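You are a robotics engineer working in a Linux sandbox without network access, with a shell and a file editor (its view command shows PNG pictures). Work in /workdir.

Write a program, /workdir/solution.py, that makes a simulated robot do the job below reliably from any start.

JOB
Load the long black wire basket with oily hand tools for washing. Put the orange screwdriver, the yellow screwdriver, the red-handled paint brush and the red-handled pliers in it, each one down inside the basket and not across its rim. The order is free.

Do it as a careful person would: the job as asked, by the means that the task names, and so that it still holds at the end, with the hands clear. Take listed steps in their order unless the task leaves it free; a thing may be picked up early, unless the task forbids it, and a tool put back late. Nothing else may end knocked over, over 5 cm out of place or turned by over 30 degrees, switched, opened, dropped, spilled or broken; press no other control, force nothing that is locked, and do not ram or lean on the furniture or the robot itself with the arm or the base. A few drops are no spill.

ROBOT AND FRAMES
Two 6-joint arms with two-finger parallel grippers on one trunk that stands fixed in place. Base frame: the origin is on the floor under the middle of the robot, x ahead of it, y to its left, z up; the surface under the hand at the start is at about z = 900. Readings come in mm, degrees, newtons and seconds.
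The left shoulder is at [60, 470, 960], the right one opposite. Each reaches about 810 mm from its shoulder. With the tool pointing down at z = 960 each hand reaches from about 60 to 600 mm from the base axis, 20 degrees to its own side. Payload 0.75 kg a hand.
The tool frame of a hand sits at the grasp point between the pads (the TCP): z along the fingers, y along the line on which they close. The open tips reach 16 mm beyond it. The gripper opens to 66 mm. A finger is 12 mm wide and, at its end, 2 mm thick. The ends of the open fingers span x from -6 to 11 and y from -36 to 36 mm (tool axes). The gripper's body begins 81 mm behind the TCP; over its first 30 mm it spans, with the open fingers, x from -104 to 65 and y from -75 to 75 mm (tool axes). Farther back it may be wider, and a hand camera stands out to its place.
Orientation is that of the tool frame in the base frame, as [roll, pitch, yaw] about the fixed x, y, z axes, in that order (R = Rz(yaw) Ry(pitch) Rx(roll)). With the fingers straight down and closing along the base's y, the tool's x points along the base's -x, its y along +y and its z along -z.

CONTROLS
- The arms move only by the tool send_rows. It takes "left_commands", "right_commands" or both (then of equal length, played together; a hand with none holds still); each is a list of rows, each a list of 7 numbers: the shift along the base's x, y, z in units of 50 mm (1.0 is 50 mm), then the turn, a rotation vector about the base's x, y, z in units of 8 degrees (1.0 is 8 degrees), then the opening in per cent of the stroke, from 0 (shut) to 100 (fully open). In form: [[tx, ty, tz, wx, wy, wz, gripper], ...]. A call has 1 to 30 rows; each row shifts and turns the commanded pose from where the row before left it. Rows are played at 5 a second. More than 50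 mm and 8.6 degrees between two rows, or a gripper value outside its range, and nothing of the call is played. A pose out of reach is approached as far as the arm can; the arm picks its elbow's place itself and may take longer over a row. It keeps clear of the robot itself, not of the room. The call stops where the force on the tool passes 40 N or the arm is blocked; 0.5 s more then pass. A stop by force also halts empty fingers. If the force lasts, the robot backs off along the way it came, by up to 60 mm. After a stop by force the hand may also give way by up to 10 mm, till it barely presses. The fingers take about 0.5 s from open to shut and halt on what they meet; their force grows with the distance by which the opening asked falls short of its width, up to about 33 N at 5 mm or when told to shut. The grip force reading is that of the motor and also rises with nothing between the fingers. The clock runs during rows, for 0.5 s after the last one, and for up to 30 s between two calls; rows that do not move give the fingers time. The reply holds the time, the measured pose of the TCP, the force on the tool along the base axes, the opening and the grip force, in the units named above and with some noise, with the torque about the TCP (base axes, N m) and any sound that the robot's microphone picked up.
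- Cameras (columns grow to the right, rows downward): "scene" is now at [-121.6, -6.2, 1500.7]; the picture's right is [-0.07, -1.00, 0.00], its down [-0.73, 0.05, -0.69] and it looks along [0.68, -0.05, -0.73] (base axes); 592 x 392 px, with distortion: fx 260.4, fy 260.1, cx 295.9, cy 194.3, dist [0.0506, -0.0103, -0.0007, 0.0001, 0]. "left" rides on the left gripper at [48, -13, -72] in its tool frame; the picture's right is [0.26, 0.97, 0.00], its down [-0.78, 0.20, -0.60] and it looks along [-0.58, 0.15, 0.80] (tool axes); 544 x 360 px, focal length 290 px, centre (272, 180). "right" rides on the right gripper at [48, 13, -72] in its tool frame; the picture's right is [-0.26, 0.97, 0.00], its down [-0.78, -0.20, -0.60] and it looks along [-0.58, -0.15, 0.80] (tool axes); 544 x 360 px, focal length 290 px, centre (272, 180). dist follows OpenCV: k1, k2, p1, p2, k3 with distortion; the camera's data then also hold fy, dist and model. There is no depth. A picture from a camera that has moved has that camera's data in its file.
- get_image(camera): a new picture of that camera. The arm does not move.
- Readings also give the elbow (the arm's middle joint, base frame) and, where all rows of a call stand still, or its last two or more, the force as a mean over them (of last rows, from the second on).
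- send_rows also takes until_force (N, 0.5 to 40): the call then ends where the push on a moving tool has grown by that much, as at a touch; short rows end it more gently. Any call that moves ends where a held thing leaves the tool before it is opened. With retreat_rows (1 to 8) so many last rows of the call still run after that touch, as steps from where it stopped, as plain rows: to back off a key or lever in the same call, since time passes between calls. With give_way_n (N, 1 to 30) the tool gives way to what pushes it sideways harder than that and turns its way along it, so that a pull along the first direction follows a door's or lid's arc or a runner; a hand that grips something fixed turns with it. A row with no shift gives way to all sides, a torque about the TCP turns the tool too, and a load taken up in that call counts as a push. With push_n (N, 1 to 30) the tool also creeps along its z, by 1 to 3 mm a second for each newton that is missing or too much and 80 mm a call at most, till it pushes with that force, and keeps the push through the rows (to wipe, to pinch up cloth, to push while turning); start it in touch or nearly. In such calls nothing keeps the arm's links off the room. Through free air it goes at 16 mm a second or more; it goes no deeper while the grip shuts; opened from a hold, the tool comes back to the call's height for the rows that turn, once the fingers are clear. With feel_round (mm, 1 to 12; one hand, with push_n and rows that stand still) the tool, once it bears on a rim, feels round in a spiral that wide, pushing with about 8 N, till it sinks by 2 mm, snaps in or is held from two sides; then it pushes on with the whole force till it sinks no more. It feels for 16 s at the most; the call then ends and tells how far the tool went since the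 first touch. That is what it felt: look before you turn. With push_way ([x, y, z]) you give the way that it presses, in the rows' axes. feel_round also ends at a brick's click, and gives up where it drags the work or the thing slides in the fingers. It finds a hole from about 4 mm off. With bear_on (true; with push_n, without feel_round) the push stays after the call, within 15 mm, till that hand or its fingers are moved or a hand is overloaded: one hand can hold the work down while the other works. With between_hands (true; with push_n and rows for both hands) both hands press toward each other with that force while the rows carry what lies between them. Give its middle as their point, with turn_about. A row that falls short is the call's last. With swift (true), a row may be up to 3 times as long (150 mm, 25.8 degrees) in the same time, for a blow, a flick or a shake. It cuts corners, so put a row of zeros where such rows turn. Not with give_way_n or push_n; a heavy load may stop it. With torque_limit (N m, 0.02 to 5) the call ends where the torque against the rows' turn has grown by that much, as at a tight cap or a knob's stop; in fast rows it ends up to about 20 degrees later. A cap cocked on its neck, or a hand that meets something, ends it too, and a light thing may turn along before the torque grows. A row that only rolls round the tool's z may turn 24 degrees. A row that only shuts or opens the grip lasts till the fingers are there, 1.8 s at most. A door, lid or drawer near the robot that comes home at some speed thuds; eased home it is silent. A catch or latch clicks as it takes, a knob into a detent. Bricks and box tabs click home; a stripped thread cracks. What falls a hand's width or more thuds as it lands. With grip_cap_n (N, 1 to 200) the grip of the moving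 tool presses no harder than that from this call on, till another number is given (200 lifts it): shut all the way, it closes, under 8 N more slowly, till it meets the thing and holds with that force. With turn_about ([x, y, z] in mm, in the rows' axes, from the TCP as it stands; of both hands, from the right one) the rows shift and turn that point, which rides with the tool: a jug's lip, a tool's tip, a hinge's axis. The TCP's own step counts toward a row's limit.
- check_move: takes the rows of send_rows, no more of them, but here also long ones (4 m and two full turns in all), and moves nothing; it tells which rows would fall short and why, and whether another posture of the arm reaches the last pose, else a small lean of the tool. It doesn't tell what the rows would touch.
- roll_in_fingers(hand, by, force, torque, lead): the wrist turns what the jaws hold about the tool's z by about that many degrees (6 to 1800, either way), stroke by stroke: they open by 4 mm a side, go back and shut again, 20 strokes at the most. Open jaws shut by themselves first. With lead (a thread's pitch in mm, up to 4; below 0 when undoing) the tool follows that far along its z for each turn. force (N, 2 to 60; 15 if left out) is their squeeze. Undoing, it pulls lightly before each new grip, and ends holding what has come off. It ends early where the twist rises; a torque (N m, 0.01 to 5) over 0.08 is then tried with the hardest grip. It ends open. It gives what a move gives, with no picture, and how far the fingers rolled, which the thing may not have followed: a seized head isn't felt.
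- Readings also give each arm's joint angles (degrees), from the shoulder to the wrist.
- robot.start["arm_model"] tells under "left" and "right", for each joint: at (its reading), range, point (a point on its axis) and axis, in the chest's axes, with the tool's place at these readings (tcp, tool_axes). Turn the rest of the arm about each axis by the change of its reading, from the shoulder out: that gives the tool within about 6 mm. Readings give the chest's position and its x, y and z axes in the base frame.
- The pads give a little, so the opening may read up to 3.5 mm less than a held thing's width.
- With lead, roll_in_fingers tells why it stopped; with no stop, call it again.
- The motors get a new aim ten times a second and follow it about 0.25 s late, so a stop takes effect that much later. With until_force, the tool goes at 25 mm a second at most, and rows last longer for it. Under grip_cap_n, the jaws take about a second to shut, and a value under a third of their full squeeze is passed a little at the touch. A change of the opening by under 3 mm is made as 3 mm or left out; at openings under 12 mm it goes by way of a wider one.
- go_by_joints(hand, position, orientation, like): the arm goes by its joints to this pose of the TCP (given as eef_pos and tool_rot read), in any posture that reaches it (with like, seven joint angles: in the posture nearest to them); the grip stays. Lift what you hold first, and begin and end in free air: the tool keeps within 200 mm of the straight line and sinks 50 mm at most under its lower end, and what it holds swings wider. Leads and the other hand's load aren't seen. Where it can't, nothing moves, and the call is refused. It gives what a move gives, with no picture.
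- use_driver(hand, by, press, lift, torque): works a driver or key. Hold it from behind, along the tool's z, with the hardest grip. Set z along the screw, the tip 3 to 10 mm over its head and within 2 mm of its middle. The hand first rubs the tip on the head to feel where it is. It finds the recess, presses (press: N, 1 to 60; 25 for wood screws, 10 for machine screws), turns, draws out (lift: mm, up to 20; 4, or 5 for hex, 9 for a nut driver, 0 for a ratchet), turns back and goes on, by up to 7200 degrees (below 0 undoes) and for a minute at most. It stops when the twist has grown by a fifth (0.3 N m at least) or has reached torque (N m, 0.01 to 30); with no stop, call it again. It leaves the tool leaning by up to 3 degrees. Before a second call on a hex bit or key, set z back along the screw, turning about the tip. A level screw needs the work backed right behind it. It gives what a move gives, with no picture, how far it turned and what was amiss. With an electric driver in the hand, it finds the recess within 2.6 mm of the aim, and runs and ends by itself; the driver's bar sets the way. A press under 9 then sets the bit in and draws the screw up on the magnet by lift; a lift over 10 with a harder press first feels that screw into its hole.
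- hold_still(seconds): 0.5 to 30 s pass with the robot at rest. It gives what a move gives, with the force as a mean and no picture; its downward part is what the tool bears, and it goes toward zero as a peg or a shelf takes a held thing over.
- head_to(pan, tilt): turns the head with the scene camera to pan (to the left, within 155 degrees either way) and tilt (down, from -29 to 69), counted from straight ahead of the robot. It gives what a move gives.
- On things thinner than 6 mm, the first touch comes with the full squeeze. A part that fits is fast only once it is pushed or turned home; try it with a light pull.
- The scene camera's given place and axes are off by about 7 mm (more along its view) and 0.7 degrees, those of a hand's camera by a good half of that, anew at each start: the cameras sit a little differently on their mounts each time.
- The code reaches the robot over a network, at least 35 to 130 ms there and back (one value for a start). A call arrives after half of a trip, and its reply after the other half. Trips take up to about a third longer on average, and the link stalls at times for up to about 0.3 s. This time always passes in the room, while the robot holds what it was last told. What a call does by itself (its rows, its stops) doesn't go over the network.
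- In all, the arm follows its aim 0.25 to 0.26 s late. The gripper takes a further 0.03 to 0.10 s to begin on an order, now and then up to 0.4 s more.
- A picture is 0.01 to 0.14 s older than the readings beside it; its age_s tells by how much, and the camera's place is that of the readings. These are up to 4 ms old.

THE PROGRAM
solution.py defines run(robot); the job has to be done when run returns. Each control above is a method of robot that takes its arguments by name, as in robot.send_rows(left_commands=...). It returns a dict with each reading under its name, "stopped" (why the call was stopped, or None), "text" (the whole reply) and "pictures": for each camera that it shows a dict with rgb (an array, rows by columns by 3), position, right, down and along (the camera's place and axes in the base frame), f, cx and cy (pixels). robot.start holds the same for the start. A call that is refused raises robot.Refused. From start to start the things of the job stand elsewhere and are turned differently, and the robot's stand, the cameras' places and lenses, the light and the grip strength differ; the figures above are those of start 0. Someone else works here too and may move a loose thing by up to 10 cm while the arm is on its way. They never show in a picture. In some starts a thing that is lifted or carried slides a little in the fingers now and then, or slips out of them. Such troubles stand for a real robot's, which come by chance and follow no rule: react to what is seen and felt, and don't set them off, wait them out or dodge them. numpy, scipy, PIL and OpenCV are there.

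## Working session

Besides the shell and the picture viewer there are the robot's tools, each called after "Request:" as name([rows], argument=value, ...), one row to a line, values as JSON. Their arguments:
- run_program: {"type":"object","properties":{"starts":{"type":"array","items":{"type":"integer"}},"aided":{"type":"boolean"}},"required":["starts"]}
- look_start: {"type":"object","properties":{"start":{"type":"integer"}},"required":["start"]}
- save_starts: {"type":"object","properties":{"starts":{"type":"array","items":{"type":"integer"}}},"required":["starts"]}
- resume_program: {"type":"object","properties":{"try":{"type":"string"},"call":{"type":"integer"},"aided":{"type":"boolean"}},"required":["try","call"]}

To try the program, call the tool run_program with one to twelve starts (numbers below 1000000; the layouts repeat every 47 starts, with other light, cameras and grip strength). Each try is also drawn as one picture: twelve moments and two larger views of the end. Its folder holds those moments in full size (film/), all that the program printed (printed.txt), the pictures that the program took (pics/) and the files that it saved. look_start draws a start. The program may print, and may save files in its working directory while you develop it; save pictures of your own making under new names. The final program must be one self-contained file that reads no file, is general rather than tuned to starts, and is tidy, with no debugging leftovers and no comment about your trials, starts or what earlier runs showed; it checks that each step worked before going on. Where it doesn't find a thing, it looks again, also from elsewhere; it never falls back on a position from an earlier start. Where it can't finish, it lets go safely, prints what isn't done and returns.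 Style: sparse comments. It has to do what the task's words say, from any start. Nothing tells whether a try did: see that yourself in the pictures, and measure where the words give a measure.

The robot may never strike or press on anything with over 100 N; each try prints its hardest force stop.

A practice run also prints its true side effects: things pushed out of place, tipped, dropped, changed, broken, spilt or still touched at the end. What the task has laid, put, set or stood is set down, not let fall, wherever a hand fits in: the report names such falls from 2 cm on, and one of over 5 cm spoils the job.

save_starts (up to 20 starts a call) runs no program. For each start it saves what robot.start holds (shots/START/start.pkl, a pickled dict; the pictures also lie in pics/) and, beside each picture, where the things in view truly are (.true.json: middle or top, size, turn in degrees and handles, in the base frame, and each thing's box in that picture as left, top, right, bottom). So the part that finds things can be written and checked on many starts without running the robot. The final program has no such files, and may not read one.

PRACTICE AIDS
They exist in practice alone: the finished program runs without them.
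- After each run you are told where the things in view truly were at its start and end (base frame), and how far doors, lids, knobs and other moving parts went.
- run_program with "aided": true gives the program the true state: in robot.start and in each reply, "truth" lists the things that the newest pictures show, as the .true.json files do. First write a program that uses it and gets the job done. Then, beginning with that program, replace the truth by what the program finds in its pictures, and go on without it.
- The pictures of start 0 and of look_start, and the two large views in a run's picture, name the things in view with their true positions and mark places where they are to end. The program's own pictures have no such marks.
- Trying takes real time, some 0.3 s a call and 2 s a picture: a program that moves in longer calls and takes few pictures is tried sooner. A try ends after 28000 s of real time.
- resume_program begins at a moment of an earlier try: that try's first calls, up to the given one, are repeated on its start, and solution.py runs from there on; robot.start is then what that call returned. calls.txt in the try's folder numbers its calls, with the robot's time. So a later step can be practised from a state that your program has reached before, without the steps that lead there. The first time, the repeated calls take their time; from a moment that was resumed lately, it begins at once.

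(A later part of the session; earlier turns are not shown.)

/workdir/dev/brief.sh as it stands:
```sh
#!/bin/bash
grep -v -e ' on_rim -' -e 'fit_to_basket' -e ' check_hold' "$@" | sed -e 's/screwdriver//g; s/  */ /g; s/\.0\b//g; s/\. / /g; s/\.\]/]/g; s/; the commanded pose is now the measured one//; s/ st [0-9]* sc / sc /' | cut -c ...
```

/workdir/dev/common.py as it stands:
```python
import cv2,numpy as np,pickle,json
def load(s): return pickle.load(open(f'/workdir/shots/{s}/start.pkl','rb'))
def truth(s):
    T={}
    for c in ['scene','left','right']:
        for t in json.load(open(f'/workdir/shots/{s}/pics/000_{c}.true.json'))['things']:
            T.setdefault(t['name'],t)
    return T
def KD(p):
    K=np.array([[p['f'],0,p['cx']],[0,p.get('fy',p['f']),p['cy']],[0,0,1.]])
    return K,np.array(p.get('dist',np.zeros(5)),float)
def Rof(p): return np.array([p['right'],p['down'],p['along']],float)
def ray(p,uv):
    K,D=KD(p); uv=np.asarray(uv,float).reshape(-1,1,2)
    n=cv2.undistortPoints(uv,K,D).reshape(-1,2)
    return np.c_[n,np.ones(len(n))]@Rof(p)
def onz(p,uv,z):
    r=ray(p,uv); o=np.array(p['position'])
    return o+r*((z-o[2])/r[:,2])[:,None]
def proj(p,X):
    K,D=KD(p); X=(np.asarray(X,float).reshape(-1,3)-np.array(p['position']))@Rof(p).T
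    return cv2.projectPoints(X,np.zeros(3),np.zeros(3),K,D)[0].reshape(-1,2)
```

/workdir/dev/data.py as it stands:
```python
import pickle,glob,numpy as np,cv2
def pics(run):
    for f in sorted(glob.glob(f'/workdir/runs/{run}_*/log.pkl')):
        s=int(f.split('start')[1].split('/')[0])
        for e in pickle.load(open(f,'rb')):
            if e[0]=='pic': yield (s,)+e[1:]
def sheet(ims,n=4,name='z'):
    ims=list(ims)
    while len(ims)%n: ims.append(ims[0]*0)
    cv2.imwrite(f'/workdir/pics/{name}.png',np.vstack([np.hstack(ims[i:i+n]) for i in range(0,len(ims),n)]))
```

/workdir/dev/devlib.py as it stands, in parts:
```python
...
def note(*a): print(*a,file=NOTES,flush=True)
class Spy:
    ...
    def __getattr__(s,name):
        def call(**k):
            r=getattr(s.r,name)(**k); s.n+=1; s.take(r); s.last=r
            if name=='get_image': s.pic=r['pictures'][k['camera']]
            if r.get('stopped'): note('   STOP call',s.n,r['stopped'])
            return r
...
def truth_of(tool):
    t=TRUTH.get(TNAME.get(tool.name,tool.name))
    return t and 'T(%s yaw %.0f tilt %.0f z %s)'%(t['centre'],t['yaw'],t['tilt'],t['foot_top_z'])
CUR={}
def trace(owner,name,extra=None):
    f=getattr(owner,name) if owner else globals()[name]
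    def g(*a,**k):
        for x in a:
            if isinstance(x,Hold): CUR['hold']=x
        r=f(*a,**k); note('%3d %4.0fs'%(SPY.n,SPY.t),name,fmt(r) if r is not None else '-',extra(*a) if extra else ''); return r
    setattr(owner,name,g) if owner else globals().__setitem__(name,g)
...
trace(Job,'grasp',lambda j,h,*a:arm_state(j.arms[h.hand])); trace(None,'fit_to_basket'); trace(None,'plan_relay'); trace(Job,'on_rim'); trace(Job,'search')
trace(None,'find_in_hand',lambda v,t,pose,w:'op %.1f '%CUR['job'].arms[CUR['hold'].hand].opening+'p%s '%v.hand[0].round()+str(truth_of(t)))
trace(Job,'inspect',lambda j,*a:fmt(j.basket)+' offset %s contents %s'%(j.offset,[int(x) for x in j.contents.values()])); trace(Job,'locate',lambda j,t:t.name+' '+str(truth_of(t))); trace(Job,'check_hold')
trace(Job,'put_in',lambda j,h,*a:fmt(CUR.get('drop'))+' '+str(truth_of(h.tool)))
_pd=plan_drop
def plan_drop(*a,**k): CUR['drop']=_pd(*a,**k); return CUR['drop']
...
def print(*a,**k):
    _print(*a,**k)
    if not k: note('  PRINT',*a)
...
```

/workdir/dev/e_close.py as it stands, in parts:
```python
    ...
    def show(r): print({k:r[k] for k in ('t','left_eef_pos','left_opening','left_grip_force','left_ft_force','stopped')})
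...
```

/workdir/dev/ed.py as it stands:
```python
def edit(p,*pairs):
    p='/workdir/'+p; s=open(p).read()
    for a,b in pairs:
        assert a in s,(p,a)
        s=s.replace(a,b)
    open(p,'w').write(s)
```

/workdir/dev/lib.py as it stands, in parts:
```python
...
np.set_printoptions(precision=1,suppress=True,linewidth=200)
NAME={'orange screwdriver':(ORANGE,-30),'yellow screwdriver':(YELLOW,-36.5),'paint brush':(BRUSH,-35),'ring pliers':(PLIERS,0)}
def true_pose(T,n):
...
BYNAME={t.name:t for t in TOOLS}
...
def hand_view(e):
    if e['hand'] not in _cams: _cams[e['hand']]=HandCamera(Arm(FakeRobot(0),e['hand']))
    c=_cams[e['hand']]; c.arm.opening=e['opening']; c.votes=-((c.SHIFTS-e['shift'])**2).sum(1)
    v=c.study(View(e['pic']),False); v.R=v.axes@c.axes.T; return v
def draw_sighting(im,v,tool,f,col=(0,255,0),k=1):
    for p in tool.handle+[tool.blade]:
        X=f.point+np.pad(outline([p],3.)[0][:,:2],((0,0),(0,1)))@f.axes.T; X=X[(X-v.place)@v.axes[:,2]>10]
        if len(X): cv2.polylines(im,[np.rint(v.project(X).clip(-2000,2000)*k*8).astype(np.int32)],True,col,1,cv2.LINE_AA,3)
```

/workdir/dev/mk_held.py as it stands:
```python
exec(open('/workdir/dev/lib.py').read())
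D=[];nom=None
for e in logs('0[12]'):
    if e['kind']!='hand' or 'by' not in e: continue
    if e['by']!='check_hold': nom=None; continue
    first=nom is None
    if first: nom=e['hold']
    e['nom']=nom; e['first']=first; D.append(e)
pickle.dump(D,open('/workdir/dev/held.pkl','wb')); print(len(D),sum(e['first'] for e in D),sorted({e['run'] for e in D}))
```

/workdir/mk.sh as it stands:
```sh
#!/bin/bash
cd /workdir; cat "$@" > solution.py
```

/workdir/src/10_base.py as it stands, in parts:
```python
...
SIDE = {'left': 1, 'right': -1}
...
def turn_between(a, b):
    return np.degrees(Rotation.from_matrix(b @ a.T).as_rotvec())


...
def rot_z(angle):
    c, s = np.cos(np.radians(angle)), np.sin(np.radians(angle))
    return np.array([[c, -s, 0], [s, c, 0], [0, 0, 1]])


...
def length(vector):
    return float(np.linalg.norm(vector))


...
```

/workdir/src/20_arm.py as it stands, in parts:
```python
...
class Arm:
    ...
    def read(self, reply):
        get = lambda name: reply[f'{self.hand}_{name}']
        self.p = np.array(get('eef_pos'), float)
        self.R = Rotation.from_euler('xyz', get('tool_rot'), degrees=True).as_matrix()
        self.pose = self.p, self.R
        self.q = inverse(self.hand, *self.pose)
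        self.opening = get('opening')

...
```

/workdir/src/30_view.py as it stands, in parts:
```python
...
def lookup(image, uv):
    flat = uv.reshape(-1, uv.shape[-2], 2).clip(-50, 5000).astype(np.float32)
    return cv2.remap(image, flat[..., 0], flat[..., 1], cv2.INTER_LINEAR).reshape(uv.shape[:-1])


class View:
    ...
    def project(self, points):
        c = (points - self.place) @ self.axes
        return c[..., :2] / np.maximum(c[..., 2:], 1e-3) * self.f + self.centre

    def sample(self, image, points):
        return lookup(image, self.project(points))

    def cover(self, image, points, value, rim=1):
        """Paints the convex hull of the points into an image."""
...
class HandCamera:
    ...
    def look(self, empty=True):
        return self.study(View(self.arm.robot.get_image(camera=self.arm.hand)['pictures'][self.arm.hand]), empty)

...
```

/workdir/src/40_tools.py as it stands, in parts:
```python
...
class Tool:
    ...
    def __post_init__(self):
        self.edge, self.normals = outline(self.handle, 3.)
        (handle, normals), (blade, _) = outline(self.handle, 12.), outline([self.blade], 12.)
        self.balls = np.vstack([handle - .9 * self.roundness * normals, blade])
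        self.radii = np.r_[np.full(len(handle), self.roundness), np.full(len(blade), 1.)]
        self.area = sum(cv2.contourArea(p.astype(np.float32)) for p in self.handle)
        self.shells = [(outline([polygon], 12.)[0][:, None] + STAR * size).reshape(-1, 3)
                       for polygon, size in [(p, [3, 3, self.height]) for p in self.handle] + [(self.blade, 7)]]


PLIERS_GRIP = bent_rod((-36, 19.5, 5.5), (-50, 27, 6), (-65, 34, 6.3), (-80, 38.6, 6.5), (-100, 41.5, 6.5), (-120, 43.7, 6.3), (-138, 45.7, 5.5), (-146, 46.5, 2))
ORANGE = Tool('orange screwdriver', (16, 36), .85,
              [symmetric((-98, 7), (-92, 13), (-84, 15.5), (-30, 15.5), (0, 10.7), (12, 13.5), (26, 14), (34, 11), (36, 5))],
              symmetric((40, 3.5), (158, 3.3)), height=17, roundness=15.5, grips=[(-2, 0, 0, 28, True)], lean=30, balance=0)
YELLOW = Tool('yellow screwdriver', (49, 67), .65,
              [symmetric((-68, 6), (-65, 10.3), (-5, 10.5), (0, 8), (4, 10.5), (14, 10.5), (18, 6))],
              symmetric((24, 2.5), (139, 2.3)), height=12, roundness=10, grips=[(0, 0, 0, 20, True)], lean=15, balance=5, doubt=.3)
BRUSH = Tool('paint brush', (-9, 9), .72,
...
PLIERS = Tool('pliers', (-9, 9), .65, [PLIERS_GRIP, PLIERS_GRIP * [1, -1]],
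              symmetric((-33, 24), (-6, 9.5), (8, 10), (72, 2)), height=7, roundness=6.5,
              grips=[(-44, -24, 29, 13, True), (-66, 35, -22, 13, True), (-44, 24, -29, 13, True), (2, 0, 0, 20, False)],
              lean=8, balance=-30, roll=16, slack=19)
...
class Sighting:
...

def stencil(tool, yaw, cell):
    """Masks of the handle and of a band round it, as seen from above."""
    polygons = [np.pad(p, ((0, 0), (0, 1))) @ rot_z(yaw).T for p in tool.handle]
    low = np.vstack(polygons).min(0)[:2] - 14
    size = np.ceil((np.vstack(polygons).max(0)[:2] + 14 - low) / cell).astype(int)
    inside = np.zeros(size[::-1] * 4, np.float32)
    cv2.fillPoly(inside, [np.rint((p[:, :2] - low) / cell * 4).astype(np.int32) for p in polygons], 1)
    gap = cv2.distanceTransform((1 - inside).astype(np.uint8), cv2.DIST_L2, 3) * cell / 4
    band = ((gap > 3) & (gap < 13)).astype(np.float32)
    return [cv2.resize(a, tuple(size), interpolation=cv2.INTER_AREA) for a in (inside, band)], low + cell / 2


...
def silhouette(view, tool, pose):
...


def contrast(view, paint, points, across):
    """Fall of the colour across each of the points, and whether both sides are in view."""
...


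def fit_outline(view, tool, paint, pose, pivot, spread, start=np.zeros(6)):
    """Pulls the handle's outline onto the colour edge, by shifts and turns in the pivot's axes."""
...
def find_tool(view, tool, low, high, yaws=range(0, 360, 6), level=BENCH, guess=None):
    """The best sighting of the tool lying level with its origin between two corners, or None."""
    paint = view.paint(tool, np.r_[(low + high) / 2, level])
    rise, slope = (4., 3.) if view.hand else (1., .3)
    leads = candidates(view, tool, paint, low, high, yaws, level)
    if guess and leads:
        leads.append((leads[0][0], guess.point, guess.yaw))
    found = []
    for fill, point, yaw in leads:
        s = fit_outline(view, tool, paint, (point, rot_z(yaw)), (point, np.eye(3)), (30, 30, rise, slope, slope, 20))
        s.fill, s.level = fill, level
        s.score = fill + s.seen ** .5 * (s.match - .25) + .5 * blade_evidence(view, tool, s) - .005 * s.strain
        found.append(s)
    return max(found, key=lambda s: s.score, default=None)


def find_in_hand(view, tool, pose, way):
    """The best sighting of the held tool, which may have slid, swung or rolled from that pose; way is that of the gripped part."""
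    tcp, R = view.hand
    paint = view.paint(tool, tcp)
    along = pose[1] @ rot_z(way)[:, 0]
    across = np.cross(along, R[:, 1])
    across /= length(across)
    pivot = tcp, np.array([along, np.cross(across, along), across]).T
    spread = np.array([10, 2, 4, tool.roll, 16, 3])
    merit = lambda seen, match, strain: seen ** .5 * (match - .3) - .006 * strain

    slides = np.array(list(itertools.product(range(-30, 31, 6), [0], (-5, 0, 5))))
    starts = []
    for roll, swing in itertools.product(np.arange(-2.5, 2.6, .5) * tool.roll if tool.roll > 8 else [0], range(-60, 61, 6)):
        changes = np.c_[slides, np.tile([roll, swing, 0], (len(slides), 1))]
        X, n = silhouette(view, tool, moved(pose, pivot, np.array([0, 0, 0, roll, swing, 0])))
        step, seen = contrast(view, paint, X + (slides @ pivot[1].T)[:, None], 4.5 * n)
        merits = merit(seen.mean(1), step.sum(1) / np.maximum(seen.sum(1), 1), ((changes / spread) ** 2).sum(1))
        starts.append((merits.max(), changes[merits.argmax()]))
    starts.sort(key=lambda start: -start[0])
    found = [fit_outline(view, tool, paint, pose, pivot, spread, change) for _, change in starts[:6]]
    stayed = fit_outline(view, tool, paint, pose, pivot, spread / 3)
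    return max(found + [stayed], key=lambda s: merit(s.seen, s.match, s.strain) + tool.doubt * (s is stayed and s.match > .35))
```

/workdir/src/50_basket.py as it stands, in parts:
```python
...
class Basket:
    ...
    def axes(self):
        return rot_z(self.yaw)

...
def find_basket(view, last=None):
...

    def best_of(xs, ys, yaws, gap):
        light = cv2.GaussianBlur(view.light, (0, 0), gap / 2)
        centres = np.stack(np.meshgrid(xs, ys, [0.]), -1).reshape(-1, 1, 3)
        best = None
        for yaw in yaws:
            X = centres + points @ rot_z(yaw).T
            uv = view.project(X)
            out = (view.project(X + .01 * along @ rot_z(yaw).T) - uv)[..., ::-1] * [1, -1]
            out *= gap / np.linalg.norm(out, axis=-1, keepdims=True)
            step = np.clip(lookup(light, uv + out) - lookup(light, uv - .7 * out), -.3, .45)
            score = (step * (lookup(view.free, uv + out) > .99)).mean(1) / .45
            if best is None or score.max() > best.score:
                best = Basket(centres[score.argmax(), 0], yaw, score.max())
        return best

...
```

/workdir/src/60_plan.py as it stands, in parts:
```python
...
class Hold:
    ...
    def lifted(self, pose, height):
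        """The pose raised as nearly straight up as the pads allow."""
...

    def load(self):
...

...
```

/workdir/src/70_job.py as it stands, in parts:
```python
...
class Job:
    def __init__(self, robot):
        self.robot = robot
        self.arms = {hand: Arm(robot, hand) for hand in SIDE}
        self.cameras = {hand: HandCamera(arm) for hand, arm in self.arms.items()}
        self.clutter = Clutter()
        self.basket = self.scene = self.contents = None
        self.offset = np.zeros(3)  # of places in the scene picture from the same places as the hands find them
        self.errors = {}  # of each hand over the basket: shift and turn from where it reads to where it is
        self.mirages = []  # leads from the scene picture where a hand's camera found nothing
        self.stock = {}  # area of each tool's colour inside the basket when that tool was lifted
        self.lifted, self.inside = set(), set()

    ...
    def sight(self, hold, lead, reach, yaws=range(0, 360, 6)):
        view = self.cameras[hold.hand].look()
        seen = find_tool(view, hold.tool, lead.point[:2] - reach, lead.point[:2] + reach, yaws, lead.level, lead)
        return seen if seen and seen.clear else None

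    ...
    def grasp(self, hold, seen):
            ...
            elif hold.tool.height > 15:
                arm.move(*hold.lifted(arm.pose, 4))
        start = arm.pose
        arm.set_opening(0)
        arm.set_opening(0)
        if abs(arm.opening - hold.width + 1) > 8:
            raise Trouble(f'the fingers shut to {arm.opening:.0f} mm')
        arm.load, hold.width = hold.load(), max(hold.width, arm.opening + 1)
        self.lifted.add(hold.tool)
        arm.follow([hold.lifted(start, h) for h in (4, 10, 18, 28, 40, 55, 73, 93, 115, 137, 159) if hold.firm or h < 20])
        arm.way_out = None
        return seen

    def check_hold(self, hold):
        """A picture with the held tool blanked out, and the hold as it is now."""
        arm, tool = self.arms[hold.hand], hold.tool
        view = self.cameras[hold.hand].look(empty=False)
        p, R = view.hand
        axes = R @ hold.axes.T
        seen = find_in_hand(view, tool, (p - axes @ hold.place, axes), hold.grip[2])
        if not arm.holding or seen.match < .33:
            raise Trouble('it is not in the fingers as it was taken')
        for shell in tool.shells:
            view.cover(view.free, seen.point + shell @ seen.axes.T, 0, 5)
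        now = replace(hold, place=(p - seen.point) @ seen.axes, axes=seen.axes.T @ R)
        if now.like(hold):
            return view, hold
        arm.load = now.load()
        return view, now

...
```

```bash
cd /workdir && cat dev/lib.py | head -60 && python3 dev/mk_held.py && cat > dev/t_held.py <<'E'
exec(open('/workdir/dev/lib.py').read())
ims=[]; show=eval(sys.argv[2]) if len(sys.argv)>2 else ()
pick=eval(sys.argv[1]); n=0; cur=None
for e in pickle.load(open('/workdir/dev/held.pkl','rb')):
    if not pick(e): continue
    tool=BYNAME[e['nom'][0]]; v=hand_view(e); p,R=v.hand
    if e['first']: place,G=e['nom'][1:]
    way=-np.sign(e['nom'][1][1])*27 if tool is PLIERS and abs(e['nom'][1][1])>10 else 0
    A=R@G.T; o=p-A@place; f=find_in_hand(v,tool,(o,A),way); n+=1
    np_,nG=(p-f.point)@f.axes,f.axes.T@R
    like=length(np_-place)<11 and length(turn_between(G,nG))<14
    t=e['truth'][tool.name.replace('pliers','ring pliers')]; tilt=lambda A:np.degrees(np.arccos(A[2,2]))
    low=lambda o,A:(o[2]+tool.balls@A[2]-tool.radii).min()
    paint=v.paint(tool,p); s0=fit_outline(v,tool,paint,(o,A),(p,A),np.array([10,2,4,tool.roll,16,3])/3)
    X,nn=silhouette(v,tool,(s0.point,s0.axes)); uv=v.project(X-3*nn); ok=lookup(v.free,uv[None])[0]>.99; ins=(lookup(paint,uv[None])[0]*ok).sum()/max(ok.sum(),1)
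    if not like or f.match<.5 or ins<.85:
        print(e['run'][1:3],e['start'],e['n'],tool.name[:3],'first' if e['first'] else '     ','same' if like else 'MOVED',(np_-place).round().astype(int),turn_between(G,nG).round().astype(int),'m %.2f|stay %.2f in %.2f|tilt %.0f %.0f T%d|low %+.0f %+.0f'%(f.match,s0.match,ins,tilt(A),tilt(f.axes),t['tilt'],low(o,A)-t['foot_top_z'][0],low(f.point,f.axes)-t['foot_top_z'][0]))
    if show(e) if callable(show) else (e['start'],e['n']) in show:
        im=e['pic']['rgb'][:,:,::-1].copy(); draw_sighting(im,v,tool,Sighting(o,A),(255,128,0)); draw_sighting(im,v,tool,f); cv2.putText(im,'%s %d %d'%(e['run'][:3],e['start'],e['n']),(4,350),0,.7,(0,255,255),2); ims.append(cv2.resize(im,(408,270),interpolation=cv2.INTER_AREA))
    if not like and f.match>.33: place,G=np_,nG
print(n)
if ims: sheet(ims,4)
E
python3 dev/t_held.py 'lambda e:e["run"]>="020"' | grep -v ' yel .*same'
```

```text
import sys,glob,time; sys.path.insert(0,'/workdir/dev')
import common
from data import *
for _f in sorted(glob.glob('/workdir/src/[1-7]*.py')): exec(compile(open(_f).read(),_f,'exec'))
np.set_printoptions(precision=1,suppress=True,linewidth=200)
NAME={'orange screwdriver':(ORANGE,-30),'yellow screwdriver':(YELLOW,-36.5),'paint brush':(BRUSH,-35),'ring pliers':(PLIERS,0)}
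def true_pose(T,n):
    t=T[n]
    if n=='ring pliers': return np.array(t['centre'])+rot_z(t['yaw'])@np.array([-2.1,41.2,0]),t['yaw']+105
    return np.array(t['centre'])+rot_z(t['yaw'])[:,0]*NAME[n][1],t['yaw']
class FakeRobot:
    def __init__(s,n): s.start=common.load(n)
    def get_image(s,camera): return {'pictures':{camera:s.pic}}
def draw_tool(im,v,tool,point,yaw,col=(0,255,0),k=1):
    for p in tool.handle+[tool.blade]:
        X=point+np.pad(p,((0,0),(0,1)))@rot_z(yaw).T
        cv2.polylines(im,[np.rint(v.project(X).clip(-2000,2000)*k*8).astype(np.int32)],True,col,1,cv2.LINE_AA,3)
import pickle
BYNAME={t.name:t for t in TOOLS}
def logs(pat):
    for f in sorted(glob.glob(f'/workdir/runs/{pat}*/log.pkl')):
        s=int(f.split('start')[1].split('/')[0])
        for e in pickle.load(open(f,'rb')):
            if isinstance(e,dict): e['start']=s; e['run']=f.split('/')[-2]; yield e
_cams={}
def hand_view(e):
    if e['hand'] not in _cams: _cams[e['hand']]=HandCamera(Arm(FakeRobot(0),e['hand']))
    c=_cams[e['hand']]; c.arm.opening=e['opening']; c.votes=-((c.SHIFTS-e['shift'])**2).sum(1)
    v=c.study(View(e['pic']),False); v.R=v.axes@c.axes.T; return v
def draw_sighting(im,v,tool,f,col=(0,255,0),k=1):
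    for p in tool.handle+[tool.blade]:
        X=f.point+np.pad(outline([p],3.)[0][:,:2],((0,0),(0,1)))@f.axes.T; X=X[(X-v.place)@v.axes[:,2]>10]
        if len(X): cv2.polylines(im,[np.rint(v.project(X).clip(-2000,2000)*k*8).astype(np.int32)],True,col,1,cv2.LINE_AA,3)
259 67 ['014_start12', '014_start47', '020_start53', '020_start59', '020_start72', '020_start75', '023_start47', '023_start59', '023_start72', '023_start75', '025_start50', '025_start53', '025_start59', '025_start72']
20 53 46 ora first same [1 1 1] [0 5 0] m 0.86|stay 0.86 in 0.82|tilt 1 6 T3|low +11 +3
20 53 49 ora       same [2 1 1] [0 5 0] m 0.91|stay 0.91 in 0.83|tilt 41 46 T43|low +14 +6
20 53 55 ora       same [2 1 1] [0 5 0] m 0.90|stay 0.90 in 0.82|tilt 43 48 T45|low +13 +7
20 53 61 ora       same [2 1 1] [0 5 0] m 0.91|stay 0.91 in 0.83|tilt 43 48 T45|low +13 +7
20 59 48 ora       same [4 1 0] [0 1 1] m 0.88|stay 0.88 in 0.82|tilt 39 40 T37|low +12 +8
20 59 52 ora       same [4 1 1] [0 1 1] m 0.87|stay 0.87 in 0.82|tilt 40 41 T38|low +13 +9
20 59 58 ora       same [4 1 1] [0 1 1] m 0.86|stay 0.86 in 0.83|tilt 40 41 T38|low +13 +9
20 59 336 pli first same [1 1 3] [8 6 2] m 0.14|stay -0.00 in 0.18|tilt 1 10 T47|low +90 +68
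20 59 396 pli first MOVED [15 -4  0] [-17  21  -1] m 1.00|stay 0.22 in 0.35|tilt 1 27 T25|low +49 -3
20 59 444 pli       MOVED [3 4 5] [-17  12  -1] m 0.91|stay 0.45 in 0.58|tilt 3 23 T25|low +23 -21
20 59 460 pli       MOVED [-2  4 -2] [-22   2   8] m 0.77|stay 0.26 in 0.29|tilt 40 51 T49|low +14 +4
20 72 46 ora first same [-5  1 -2] [ 0 -2  0] m 0.85|stay 0.86 in 0.77|tilt 1 2 T27|low +16 +17
20 72 56 ora       same [-4  0 -2] [ 0 -1  0] m 0.80|stay 0.80 in 0.77|tilt 53 53 T34|low +0 -3
20 72 62 ora       same [-4  0 -2] [-1 -2  0] m 0.74|stay 0.74 in 0.65|tilt 50 51 T34|low -2 -6
20 72 103 ora first same [2 0 0] [ 0 -4  1] m 0.82|stay 0.83 in 0.75|tilt 1 3 T12|low +6 +5
20 72 106 ora       same [2 0 0] [ 0 -5  1] m 0.90|stay 0.91 in 0.79|tilt 23 18 T31|low +10 +16
20 72 110 ora       same [2 0 0] [ 0 -5  1] m 0.91|stay 0.91 in 0.78|tilt 23 19 T32|low +9 +16
20 72 116 ora       same [2 0 0] [ 0 -5  1] m 0.90|stay 0.90 in 0.76|tilt 23 19 T32|low +9 +15
20 72 407 pli first same [ 3 -1  0] [ 2  3 -1] m 0.92|stay 0.92 in 0.80|tilt 0 4 T0|low +2 -4
20 75 43 ora       same [4 0 0] [0 2 0] m 0.79|stay 0.79 in 0.73|tilt 21 19 T18|low +8 +15
20 75 46 ora       same [4 0 0] [0 2 0] m 0.80|stay 0.80 in 0.73|tilt 20 18 T17|low +7 +15
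20 75 52 ora       same [4 0 0] [0 2 0] m 0.78|stay 0.78 in 0.71|tilt 20 18 T16|low +7 +15
23 47 46 ora first same [2 1 0] [ 0 -2  0] m 0.79|stay 0.79 in 0.79|tilt 1 1 T3|low +8 +8
23 47 49 ora       same [2 1 1] [ 0 -2  0] m 0.66|stay 0.66 in 0.47|tilt 30 32 T28|low +10 +5
23 47 52 ora       same [2 1 1] [ 0 -2  0] m 0.67|stay 0.67 in 0.50|tilt 30 32 T28|low +10 +6
23 47 55 ora       same [2 1 1] [ 0 -3  0] m 0.65|stay 0.65 in 0.45|tilt 30 33 T28|low +10 +4
23 47 106 pai       same [ 4 -1 -1] [-1  3  2] m 0.84|stay 0.73 in 0.80|tilt 40 37 T40|low -5 +4
23 47 112 pai       same [ 4 -1 -1] [-1  3  2] m 0.84|stay 0.73 in 0.80|tilt 40 37 T39|low -6 +4
23 47 118 pai       same [ 5  0 -1] [0 3 1] m 0.73|stay 0.74 in 0.80|tilt 40 38 T40|low -5 +3
23 59 50 ora       same [3 0 0] [0 0 1] m 0.84|stay 0.84 in 0.82|tilt 39 39 T38|low +10 +7
23 59 56 ora       same [2 0 0] [0 0 1] m 0.83|stay 0.83 in 0.81|tilt 40 40 T39|low +9 +7
23 59 62 ora       same [2 0 0] [0 0 1] m 0.84|stay 0.84 in 0.81|tilt 39 40 T39|low +9 +8
23 59 330 pli first MOVED [-18  -9  -3] [19  3 -1] m 0.21|stay -0.00 in 0.09|tilt 1 19 T24|low +58 +33
23 72 45 ora first same [ 0  5 -9] [ 0 -8 -5] m 0.79|stay 0.62 in 0.83|tilt 1 9 T7|low +2 +1
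23 72 49 ora       same [-3  4 -8] [ -1 -11  -8] m 0.68|stay 0.60 in 0.77|tilt 54 63 T50|low +13 -7
23 72 55 ora       same [-4  0 -2] [-1 -1  0] m 0.83|stay 0.83 in 0.82|tilt 55 55 T36|low -3 -5
23 72 61 ora       same [-4  0 -2] [-1 -1  0] m 0.82|stay 0.82 in 0.79|tilt 54 55 T36|low -3 -6
23 72 324 pli       same [0 0 0] [-3  2  0] m 0.87|stay 0.89 in 0.83|tilt 60 58 T62|low +20 +19
23 72 336 pli       same [0 0 0] [-3  2  0] m 0.92|stay 0.91 in 0.83|tilt 62 60 T64|low +20 +20
23 75 161 pai first MOVED [-3  0 -4] [  0 -35   1] m 0.45|stay 0.07 in 0.42|tilt 1 34 T34|low +77 +5
23 75 337 pli first same [1 1 1] [0 3 2] m 0.87|stay 0.84 in 0.76|tilt 0 3 T0|low +3 -3
23 75 347 pli       same [0 1 1] [0 2 2] m 0.96|stay 0.90 in 0.85|tilt 68 66 T65|low -8 -4
23 75 350 pli       same [0 1 1] [0 2 2] m 0.96|stay 0.89 in 0.83|tilt 67 67 T65|low -8 -4
25 50 177 ora       same [-4 -1  1] [0 5 3] m 0.83|stay 0.78 in 0.78|tilt 48 44 T81|low +20 +29
25 50 183 ora       same [-5  0 -1] [0 0 0] m 0.81|stay 0.81 in 0.82|tilt 48 49 T83|low +20 +17
25 50 187 ora       same [-5  0  0] [0 1 1] m 0.86|stay 0.82 in 0.81|tilt 50 48 T84|low +20 +20
25 50 240 pai       same [-2  0  0] [ 0 -4  0] m 0.84|stay 0.84 in 0.85|tilt 40 44 T43|low +19 +10
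25 53 44 ora first same [0 0 0] [0 2 0] m 0.79|stay 0.79 in 0.77|tilt 1 3 T3|low +7 +4
25 53 47 ora       same [1 1 0] [0 3 0] m 0.85|stay 0.85 in 0.80|tilt 41 43 T44|low +9 +6
25 53 51 ora       same [0 0 0] [0 3 0] m 0.86|stay 0.86 in 0.81|tilt 41 44 T44|low +9 +6
25 53 56 ora       same [0 1 0] [0 3 0] m 0.87|stay 0.87 in 0.81|tilt 41 44 T44|low +9 +6
25 53 258 pli       same [8 4 2] [ 5 11  0] m 0.77|stay 0.45 in 0.77|tilt 66 71 T65|low -23 -37
25 53 266 pli       same [8 4 3] [ 4 11 -1] m 0.67|stay 0.43 in 0.78|tilt 64 69 T63|low -23 -38
25 53 269 pli       MOVED [11  4  4] [5 9 0] m 0.94|stay 0.86 in 0.94|tilt 60 60 T58|low -30 -46
25 53 273 pli       MOVED [-18  -4  -6] [-5 -4  1] m 0.96|stay 0.05 in 0.54|tilt 63 56 T55|low +2 +16
25 53 331 pli first same [0 0 0] [-2 -2  0] m 0.77|stay 0.78 in 0.64|tilt 0 2 T1|low +3 +4
25 59 50 ora       same [3 0 0] [ 0 -1  1] m 0.85|stay 0.85 in 0.82|tilt 38 37 T36|low +7 +6
25 59 55 ora       same [3 0 0] [ 0 -1  1] m 0.84|stay 0.84 in 0.81|tilt 40 39 T38|low +7 +6
25 59 59 ora       same [3 0 0] [ 0 -1  2] m 0.84|stay 0.84 in 0.82|tilt 40 39 T38|low +7 +7
25 59 265 pli first MOVED [ 4 -5  4] [17 21  4] m 0.99|stay 0.41 in 0.43|tilt 1 26 T26|low +59 -1
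25 59 306 pli first MOVED [0 2 4] [-13  -2   6] m 1.00|stay 0.97 in 0.97|tilt 0 13 T21|low +39 +19
25 72 52 ora first same [-5  1 -2] [ 0 -2  0] m 0.85|stay 0.84 in 0.77|tilt 0 2 T28|low +16 +17
25 72 56 ora       same [-4  0 -2] [-1 -2  0] m 0.82|stay 0.82 in 0.81|tilt 54 54 T35|low -2 -5
25 72 62 ora       same [-4  0 -2] [0 1 1] m 0.82|stay 0.83 in 0.81|tilt 54 53 T33|low -8 -7
25 72 68 ora       same [-4  0 -2] [0 1 1] m 0.82|stay 0.83 in 0.80|tilt 54 53 T33|low -8 -7
25 72 293 pli       same [-8  1  4] [-7 -5  4] m 0.86|stay 0.62 in 0.82|tilt 67 76 T70|low +12 -4
230
```

```bash
cd /workdir && python3 - <<'E'
import sys; sys.path.insert(0,'/workdir/dev'); from ed import edit
edit('src/40_tools.py',
("""    paint = view.paint(tool, tcp)
    along =""","""    paint = view.paint(tool, tcp)
    X, n = silhouette(view, tool, pose)
    step, seen = contrast(view, paint, X, 2.5 * n)
    if step.sum() > .5 * seen.sum() and view.sample(paint, X - 2.5 * n)[seen].mean() > .93:
        return Sighting(*pose, seen.mean(), step[seen].mean())

    along ="""))
edit('src/70_job.py',
("self.basket = self.scene = self.contents = None","self.basket = self.scene = self.contents = self.held = None"),
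("""        self.lifted.add(hold.tool)
""","""        self.held = hold
        self.lifted.add(hold.tool)
"""),
("""        axes = R @ hold.axes.T
        seen = find_in_hand(view, tool, (p - axes @ hold.place, axes), hold.grip[2])""","""        axes = R @ self.held.axes.T
        seen = find_in_hand(view, tool, (p - axes @ self.held.place, axes), hold.grip[2])"""),
("""        now = replace(hold, place=(p - seen.point) @ seen.axes, axes=seen.axes.T @ R)
        if now.like(hold):
            return view, hold
        arm.load = now.load()
        return view, now""","""        self.held = replace(hold, place=(p - seen.point) @ seen.axes, axes=seen.axes.T @ R)
        if not self.held.like(hold):
            hold = self.held
            arm.load = hold.load()
        return view, hold"""))
edit('dev/t_held.py',
("if e['first']: place,G=e['nom'][1:]","if e['first']: place,G=lp,lG=e['nom'][1:]"),
("A=R@G.T; o=p-A@place; f=find_in_hand(v,tool,(o,A),way); n+=1","A=R@lG.T; o=p-A@lp; f=find_in_hand(v,tool,(o,A),way); n+=1"),
("np_,nG=(p-f.point)@f.axes,f.axes.T@R","lp,lG=np_,nG=(p-f.point)@f.axes,f.axes.T@R"),
("if not like or f.match<.5 or ins<.85:","if not like or f.match<.5 or length(np_-place)>7.5 or length(turn_between(G,nG))>9:"))
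edit('dev/devlib.py',("note('   STOP call',s.n,r['stopped'])","note('   STOP call',s.n,r['stopped'][:90],[(r[h+'_eef_pos'],r[h+'_ft_force']) for h in SIDE if h+'_commands' in k])"))
E
python3 dev/t_held.py 'lambda e:e["run"]>="020"'
```

```text
20 59 212 yel       same [2 1 1] [0 7 0] m 0.50|stay 0.50 in 0.66|tilt 38 35 T36|low +11 +17
20 59 215 yel       same [2 1 1] [0 8 0] m 0.50|stay 0.50 in 0.67|tilt 35 34 T36|low +17 +18
20 59 230 yel       same [4 1 1] [0 9 0] m 0.42|stay 0.42 in 0.59|tilt 41 41 T43|low +18 +20
20 59 336 pli first same [1 1 3] [8 6 2] m 0.14|stay -0.00 in 0.18|tilt 1 10 T47|low +90 +68
20 59 396 pli first MOVED [15 -4  0] [-17  21  -1] m 1.00|stay 0.22 in 0.35|tilt 1 27 T25|low +49 -3
20 59 440 pli first same [2 1 2] [-9  7  0] m 0.96|stay 0.98 in 0.87|tilt 4 15 T18|low +15 -8
20 59 444 pli       MOVED [3 3 4] [-15  11   1] m 0.92|stay 0.91 in 0.81|tilt 14 21 T25|low +0 -16
20 59 448 pli       same [2 6 5] [-8  3  0] m 0.97|stay 0.77 in 0.76|tilt 40 41 T46|low +14 +11
20 59 454 pli       same [2 6 5] [-10   4   0] m 0.97|stay 0.97 in 0.93|tilt 41 42 T46|low +12 +11
20 59 460 pli       MOVED [-3 15  6] [-25  -2   6] m 0.80|stay 0.14 in 0.30|tilt 42 55 T49|low +10 -13
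23 59 330 pli first MOVED [-18  -9  -3] [19  3 -1] m 0.21|stay -0.00 in 0.09|tilt 1 19 T24|low +58 +33
23 59 470 pli first same [3 2 5] [ 0 12  1] m 1.00|stay 0.97 in 1.00|tilt 0 12 T16|low +33 +8
23 59 511 pli       same [1 2 0] [-2 11  3] m 0.97|stay 0.97 in 0.93|tilt 61 58 T64|low -8 -2
23 59 514 pli       same [1 2 0] [-2 11  3] m 0.93|stay 0.94 in 0.90|tilt 64 64 T68|low +6 +6
23 59 520 pli       same [1 2 0] [-2 11  3] m 0.95|stay 0.96 in 0.92|tilt 65 65 T68|low +6 +6
23 59 524 pli       same [1 2 0] [-2 11  3] m 0.94|stay 0.95 in 0.92|tilt 65 65 T68|low +7 +7
23 72 45 ora first same [ 0  5 -9] [ 0 -8 -5] m 0.79|stay 0.62 in 0.83|tilt 1 9 T7|low +2 +1
23 72 49 ora       same [ 0  5 -9] [  0 -10  -7] m 0.68|stay 0.69 in 0.72|tilt 61 62 T50|low +2 -1
23 72 55 ora       same [ 1  5 -8] [ 0 -3 -3] m 0.85|stay 0.81 in 0.76|tilt 63 57 T36|low -16 -4
23 72 61 ora       same [ 2  4 -7] [ 0 -1 -1] m 0.86|stay 0.83 in 0.73|tilt 57 55 T36|low -4 +2
23 75 161 pai first MOVED [-3  0 -4] [  0 -35   1] m 0.45|stay 0.07 in 0.42|tilt 1 34 T34|low +77 +5
23 75 214 pai first same [-3  0  0] [  0 -10   1] m 0.89|stay 0.89 in 0.99|tilt 1 9 T20|low +42 +21
23 75 217 pai       same [-4  0  2] [  1 -10   0] m 0.65|stay 0.65 in 0.89|tilt 40 40 T46|low +14 +13
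23 75 220 pai       same [-5  0  2] [  1 -11  -1] m 0.71|stay 0.71 in 0.90|tilt 40 41 T46|low +13 +10
23 75 226 pai       same [-5  0  2] [  1 -11  -1] m 0.72|stay 0.77 in 0.92|tilt 41 41 T46|low +9 +9
25 50 187 ora       same [-8  0 -1] [ 0 -3 -1] m 0.80|stay 0.80 in 0.80|tilt 51 52 T84|low +12 +10
25 53 258 pli       MOVED [7 4 0] [ 5 18 -1] m 0.72|stay 0.43 in 0.70|tilt 68 76 T65|low -20 -39
25 53 262 pli       MOVED [-14  -4  -6] [ -3 -12   2] m 0.97|stay 0.06 in 0.52|tilt 70 59 T54|low -4 +12
25 53 266 pli       MOVED [14  5 -2] [12 25  0] m 0.56|stay 0.11 in 0.68|tilt 67 78 T63|low -18 -41
25 53 269 pli       MOVED [ 2 -2  8] [ -7 -20  -2] m 0.93|stay 0.59 in 0.94|tilt 67 60 T58|low -53 -45
25 53 273 pli       MOVED [-15  -4  -4] [-5 -5  2] m 0.96|stay 0.02 in 0.54|tilt 66 59 T55|low +2 +12
25 59 180 yel       same [ 0 -1  1] [ 0 11  1] m 0.82|stay 0.83 in 0.80|tilt 38 31 T36|low +9 +23
25 59 186 yel       MOVED [ 2 -1  2] [ 0 16  1] m 0.91|stay 0.91 in 0.90|tilt 31 26 T36|low +23 +33
25 59 265 pli first MOVED [ 4 -5  4] [17 21  4] m 0.99|stay 0.41 in 0.43|tilt 1 26 T26|low +59 -1
25 59 306 pli first MOVED [0 2 4] [-13  -2   6] m 1.00|stay 0.97 in 0.97|tilt 0 13 T21|low +39 +19
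230
```

```bash
cd /workdir && cat > /tmp/v.py <<'E'
exec(open('/workdir/dev/lib.py').read())
ims=[];lp=None
for e in pickle.load(open('/workdir/dev/held.pkl','rb')):
    if not(e['run']=='025_start53' and e['n'] in (254,258,262,266)): continue
    tool=PLIERS; v=hand_view(e); p,R=v.hand
    if lp is None:
        place,G=e['nom'][1:]; A=R@G.T; f=find_in_hand(v,tool,(p-A@place,A),29); lp,lG=(p-f.point)@f.axes,f.axes.T@R
    A=R@lG.T; s=Sighting(p-A@lp,A)
    im=e['pic']['rgb'][:,:,::-1].copy(); draw_sighting(im,v,tool,s); ims.append(im)
    pt=cv2.cvtColor((v.paint(tool,p)*200+55*v.free).astype(np.uint8),cv2.COLOR_GRAY2BGR); X,n=silhouette(v,tool,(s.point,s.axes))
    for u in v.project(X): cv2.circle(pt,tuple(int(a) for a in u.clip(-99,999)),2,(0,0,255),-1)
    ims.append(pt)
sheet(ims[:6],2)
E
python3 /tmp/v.py
```

```text
(no output)
```

View /workdir/pics/z.png

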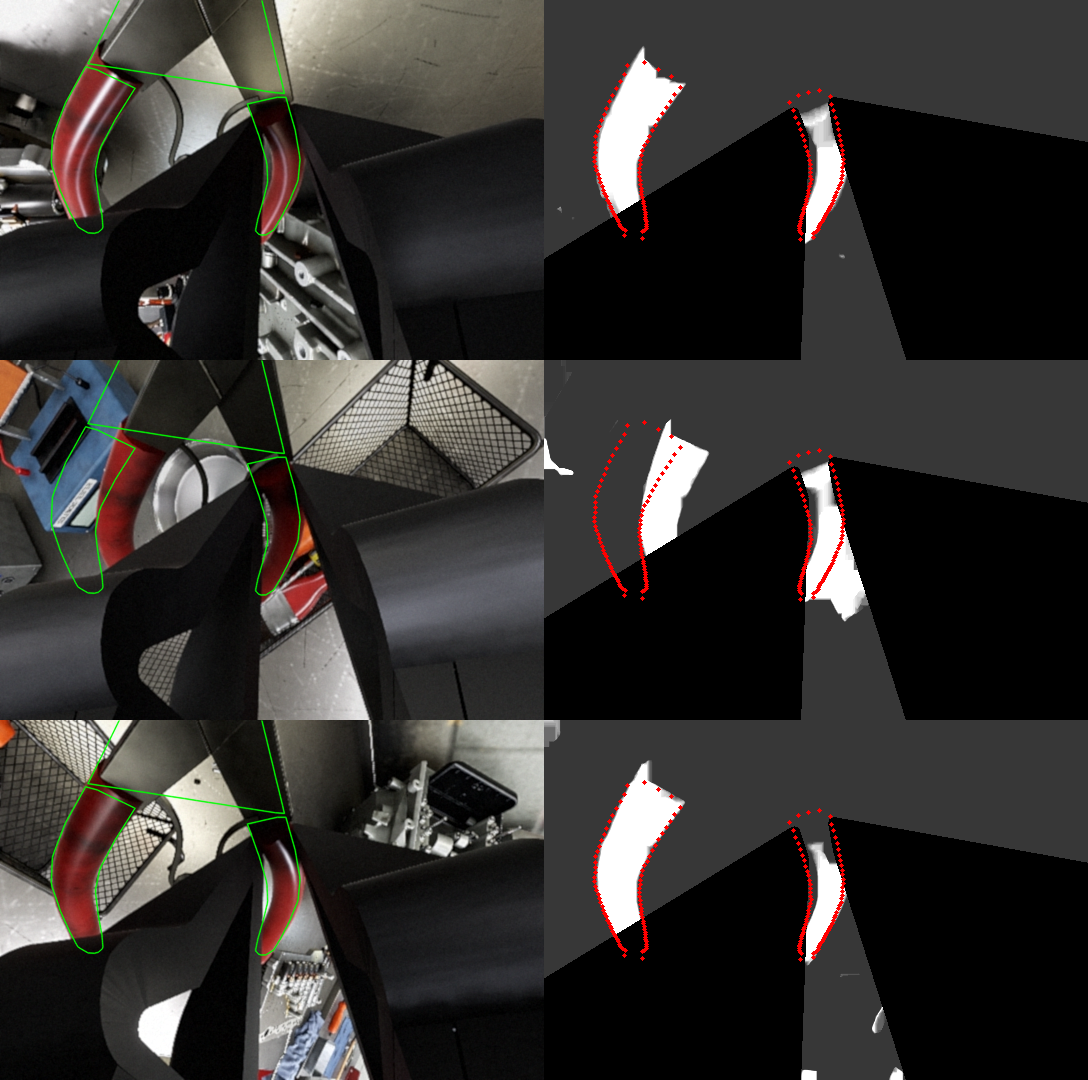

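```bash
cd /workdir && python3 - <<'E'
import sys; sys.path.insert(0,'/workdir/dev'); from ed import edit
edit('src/40_tools.py',
("""    X, n = silhouette(view, tool, pose)
    step, seen = contrast(view, paint, X, 2.5 * n)
    if step.sum() > .5 * seen.sum() and view.sample(paint, X - 2.5 * n)[seen].mean() > .93:
        return Sighting(*pose, seen.mean(), step[seen].mean())

""",""),
("""+ [(self.blade, 7)]]
""","""+ [(self.blade, 7)]]

    def forms(self, grip):
        \"\"\"The shapes it can take about the part to be gripped: a second handle may swing toward that one.\"\"\"
        if len(self.handle) == 1:
            return [self]
        side = 1 if grip[1] < 0 else -1
        loose, still = self.handle[::side]
        return [replace(self, handle=[still, loose @ rot_z(side * angle)[:2, :2].T]) for angle in (0, 5, 10, 16, 22)]
"""),
("""    return max(found + [stayed], key=lambda s: merit(s.seen, s.match, s.strain) + tool.doubt * (s is stayed and s.match > .35))
""","""    for s in found + [stayed]:
        s.score = merit(s.seen, s.match, s.strain) + tool.doubt * (s is stayed and s.match > .35)
    return best_of(found + [stayed])
"""),
("    return max(found, key=lambda s: s.score, default=None)","    return best_of(found)"),
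("""def stencil(tool""","""def best_of(finds):
    return max(filter(None, finds), key=lambda find: find.score, default=None)


def stencil(tool"""))
s=open('src/50_basket.py').read().replace('best_of(','scan(');open('src/50_basket.py','w').write(s)
edit('src/70_job.py',
("self.basket = self.scene = self.contents = self.held = None","self.basket = self.scene = self.contents = None"),
("""        self.held = hold
""",""),
("""        axes = R @ self.held.axes.T
        seen = find_in_hand(view, tool, (p - axes @ self.held.place, axes), hold.grip[2])""","""        axes = R @ hold.axes.T
        seen = best_of(find_in_hand(view, form, (p - axes @ hold.place, axes), hold.grip[2]) for form in forms)"""),
("arm, tool = self.arms[hold.hand], hold.tool\n        view = self.cameras[hold.hand].look(empty=False)","arm, forms = self.arms[hold.hand], hold.tool.forms(hold.grip)\n        view = self.cameras[hold.hand].look(empty=False)"),
("""        for shell in tool.shells:
            view.cover(view.free, seen.point""","""        for shell in itertools.chain(*(form.shells for form in forms)):
            view.cover(view.free, seen.point"""),
("""        self.held = replace(hold, place=(p - seen.point) @ seen.axes, axes=seen.axes.T @ R)
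        if not self.held.like(hold):
            hold = self.held
            arm.load = hold.load()
        return view, hold""","""        now = replace(hold, place=(p - seen.point) @ seen.axes, axes=seen.axes.T @ R)
        if now.like(hold):
            return view, hold
        arm.load = now.load()
        return view, now"""),
("""        seen = find_tool(view, hold.tool, lead.point[:2] - reach, lead.point[:2] + reach, yaws, lead.level, lead)
""","""        low, high = lead.point[:2] - reach, lead.point[:2] + reach
        seen = best_of(find_tool(view, form, low, high, yaws, lead.level, lead) for form in hold.tool.forms(hold.grip))
"""))
edit('dev/t_held.py',
("A=R@lG.T; o=p-A@lp; f=find_in_hand(v,tool,(o,A),way); n+=1","A=R@G.T; o=p-A@place; t0=time.time(); F=[find_in_hand(v,t,(o,A),way) for t in tool.forms((0,-way))]; f=best_of(F); n+=1; dt=time.time()-t0"),
("'m %.2f|stay","'form',[x is f for x in F].index(True),'m %.2f|stay"),("print(n)","print(n,dt)"))
edit('dev/devlib.py',("""trace(None,'find_in_hand',lambda v,t,pose,w:'op %.1f '%CUR['job'].arms[CUR['hold'].hand].opening+'p%s '%v.hand[0].round()+str(truth_of(t)))
""",""),("trace(Job,'check_hold')","trace(Job,'check_hold',lambda j,h:'m %.2f op %.1f '%(CUR['best'].match,j.arms[h.hand].opening)+'p%s '%j.arms[h.hand].p.round()+str(truth_of(h.tool)))"),
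("_pd=plan_drop","_bo=best_of\ndef best_of(f): CUR['best']=_bo(f); return CUR['best']\n_pd=plan_drop"))
edit('dev/brief.sh',(" -e ' check_hold'",""))
E
python3 dev/t_held.py 'lambda e:e["run"]>="020" and e["nom"][0]=="pliers"'
```

```text
20 59 336 pli first MOVED [-4 -1  2] [-9 31  2] form 4 m 0.27|stay -0.00 in 0.18|tilt 1 33 T47|low +90 +44
20 59 396 pli first MOVED [15 -4  0] [-17  21  -1] form 0 m 1.00|stay 0.22 in 0.35|tilt 1 27 T25|low +49 -3
20 59 444 pli       MOVED [3 4 5] [-17  12  -1] form 0 m 0.91|stay 0.45 in 0.58|tilt 3 23 T25|low +23 -21
23 59 330 pli first MOVED [-23 -11  -3] [18  8  0] form 1 m 0.24|stay -0.00 in 0.09|tilt 1 20 T24|low +58 +28
23 59 470 pli first same [3 2 5] [ 0 12  1] form 0 m 1.00|stay 0.97 in 1.00|tilt 0 12 T16|low +33 +8
23 59 511 pli       same [1 1 1] [-2 10  2] form 0 m 0.96|stay 0.96 in 0.92|tilt 65 59 T64|low -18 -5
23 59 514 pli       same [1 0 1] [-1  9  2] form 0 m 0.91|stay 0.91 in 0.86|tilt 65 65 T68|low +16 +8
23 59 520 pli       same [1 0 1] [-1  9  2] form 0 m 0.94|stay 0.93 in 0.88|tilt 65 65 T68|low +16 +7
25 53 258 pli       same [8 4 2] [ 5 11  0] form 0 m 0.77|stay 0.45 in 0.77|tilt 66 71 T65|low -23 -37
25 59 265 pli first MOVED [ 4 -5  4] [17 21  4] form 0 m 0.99|stay 0.41 in 0.43|tilt 1 26 T26|low +59 -1
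25 59 306 pli first MOVED [0 2 4] [-13  -2   6] form 0 m 1.00|stay 0.97 in 0.97|tilt 0 13 T21|low +39 +19
65 1.4175262451171875
```

```bash
cd /workdir && ./mk.sh src/*.py dev/devlib.py && python3 -c "import ast;ast.parse(open('solution.py').read())"
```

```text
(no output)
```

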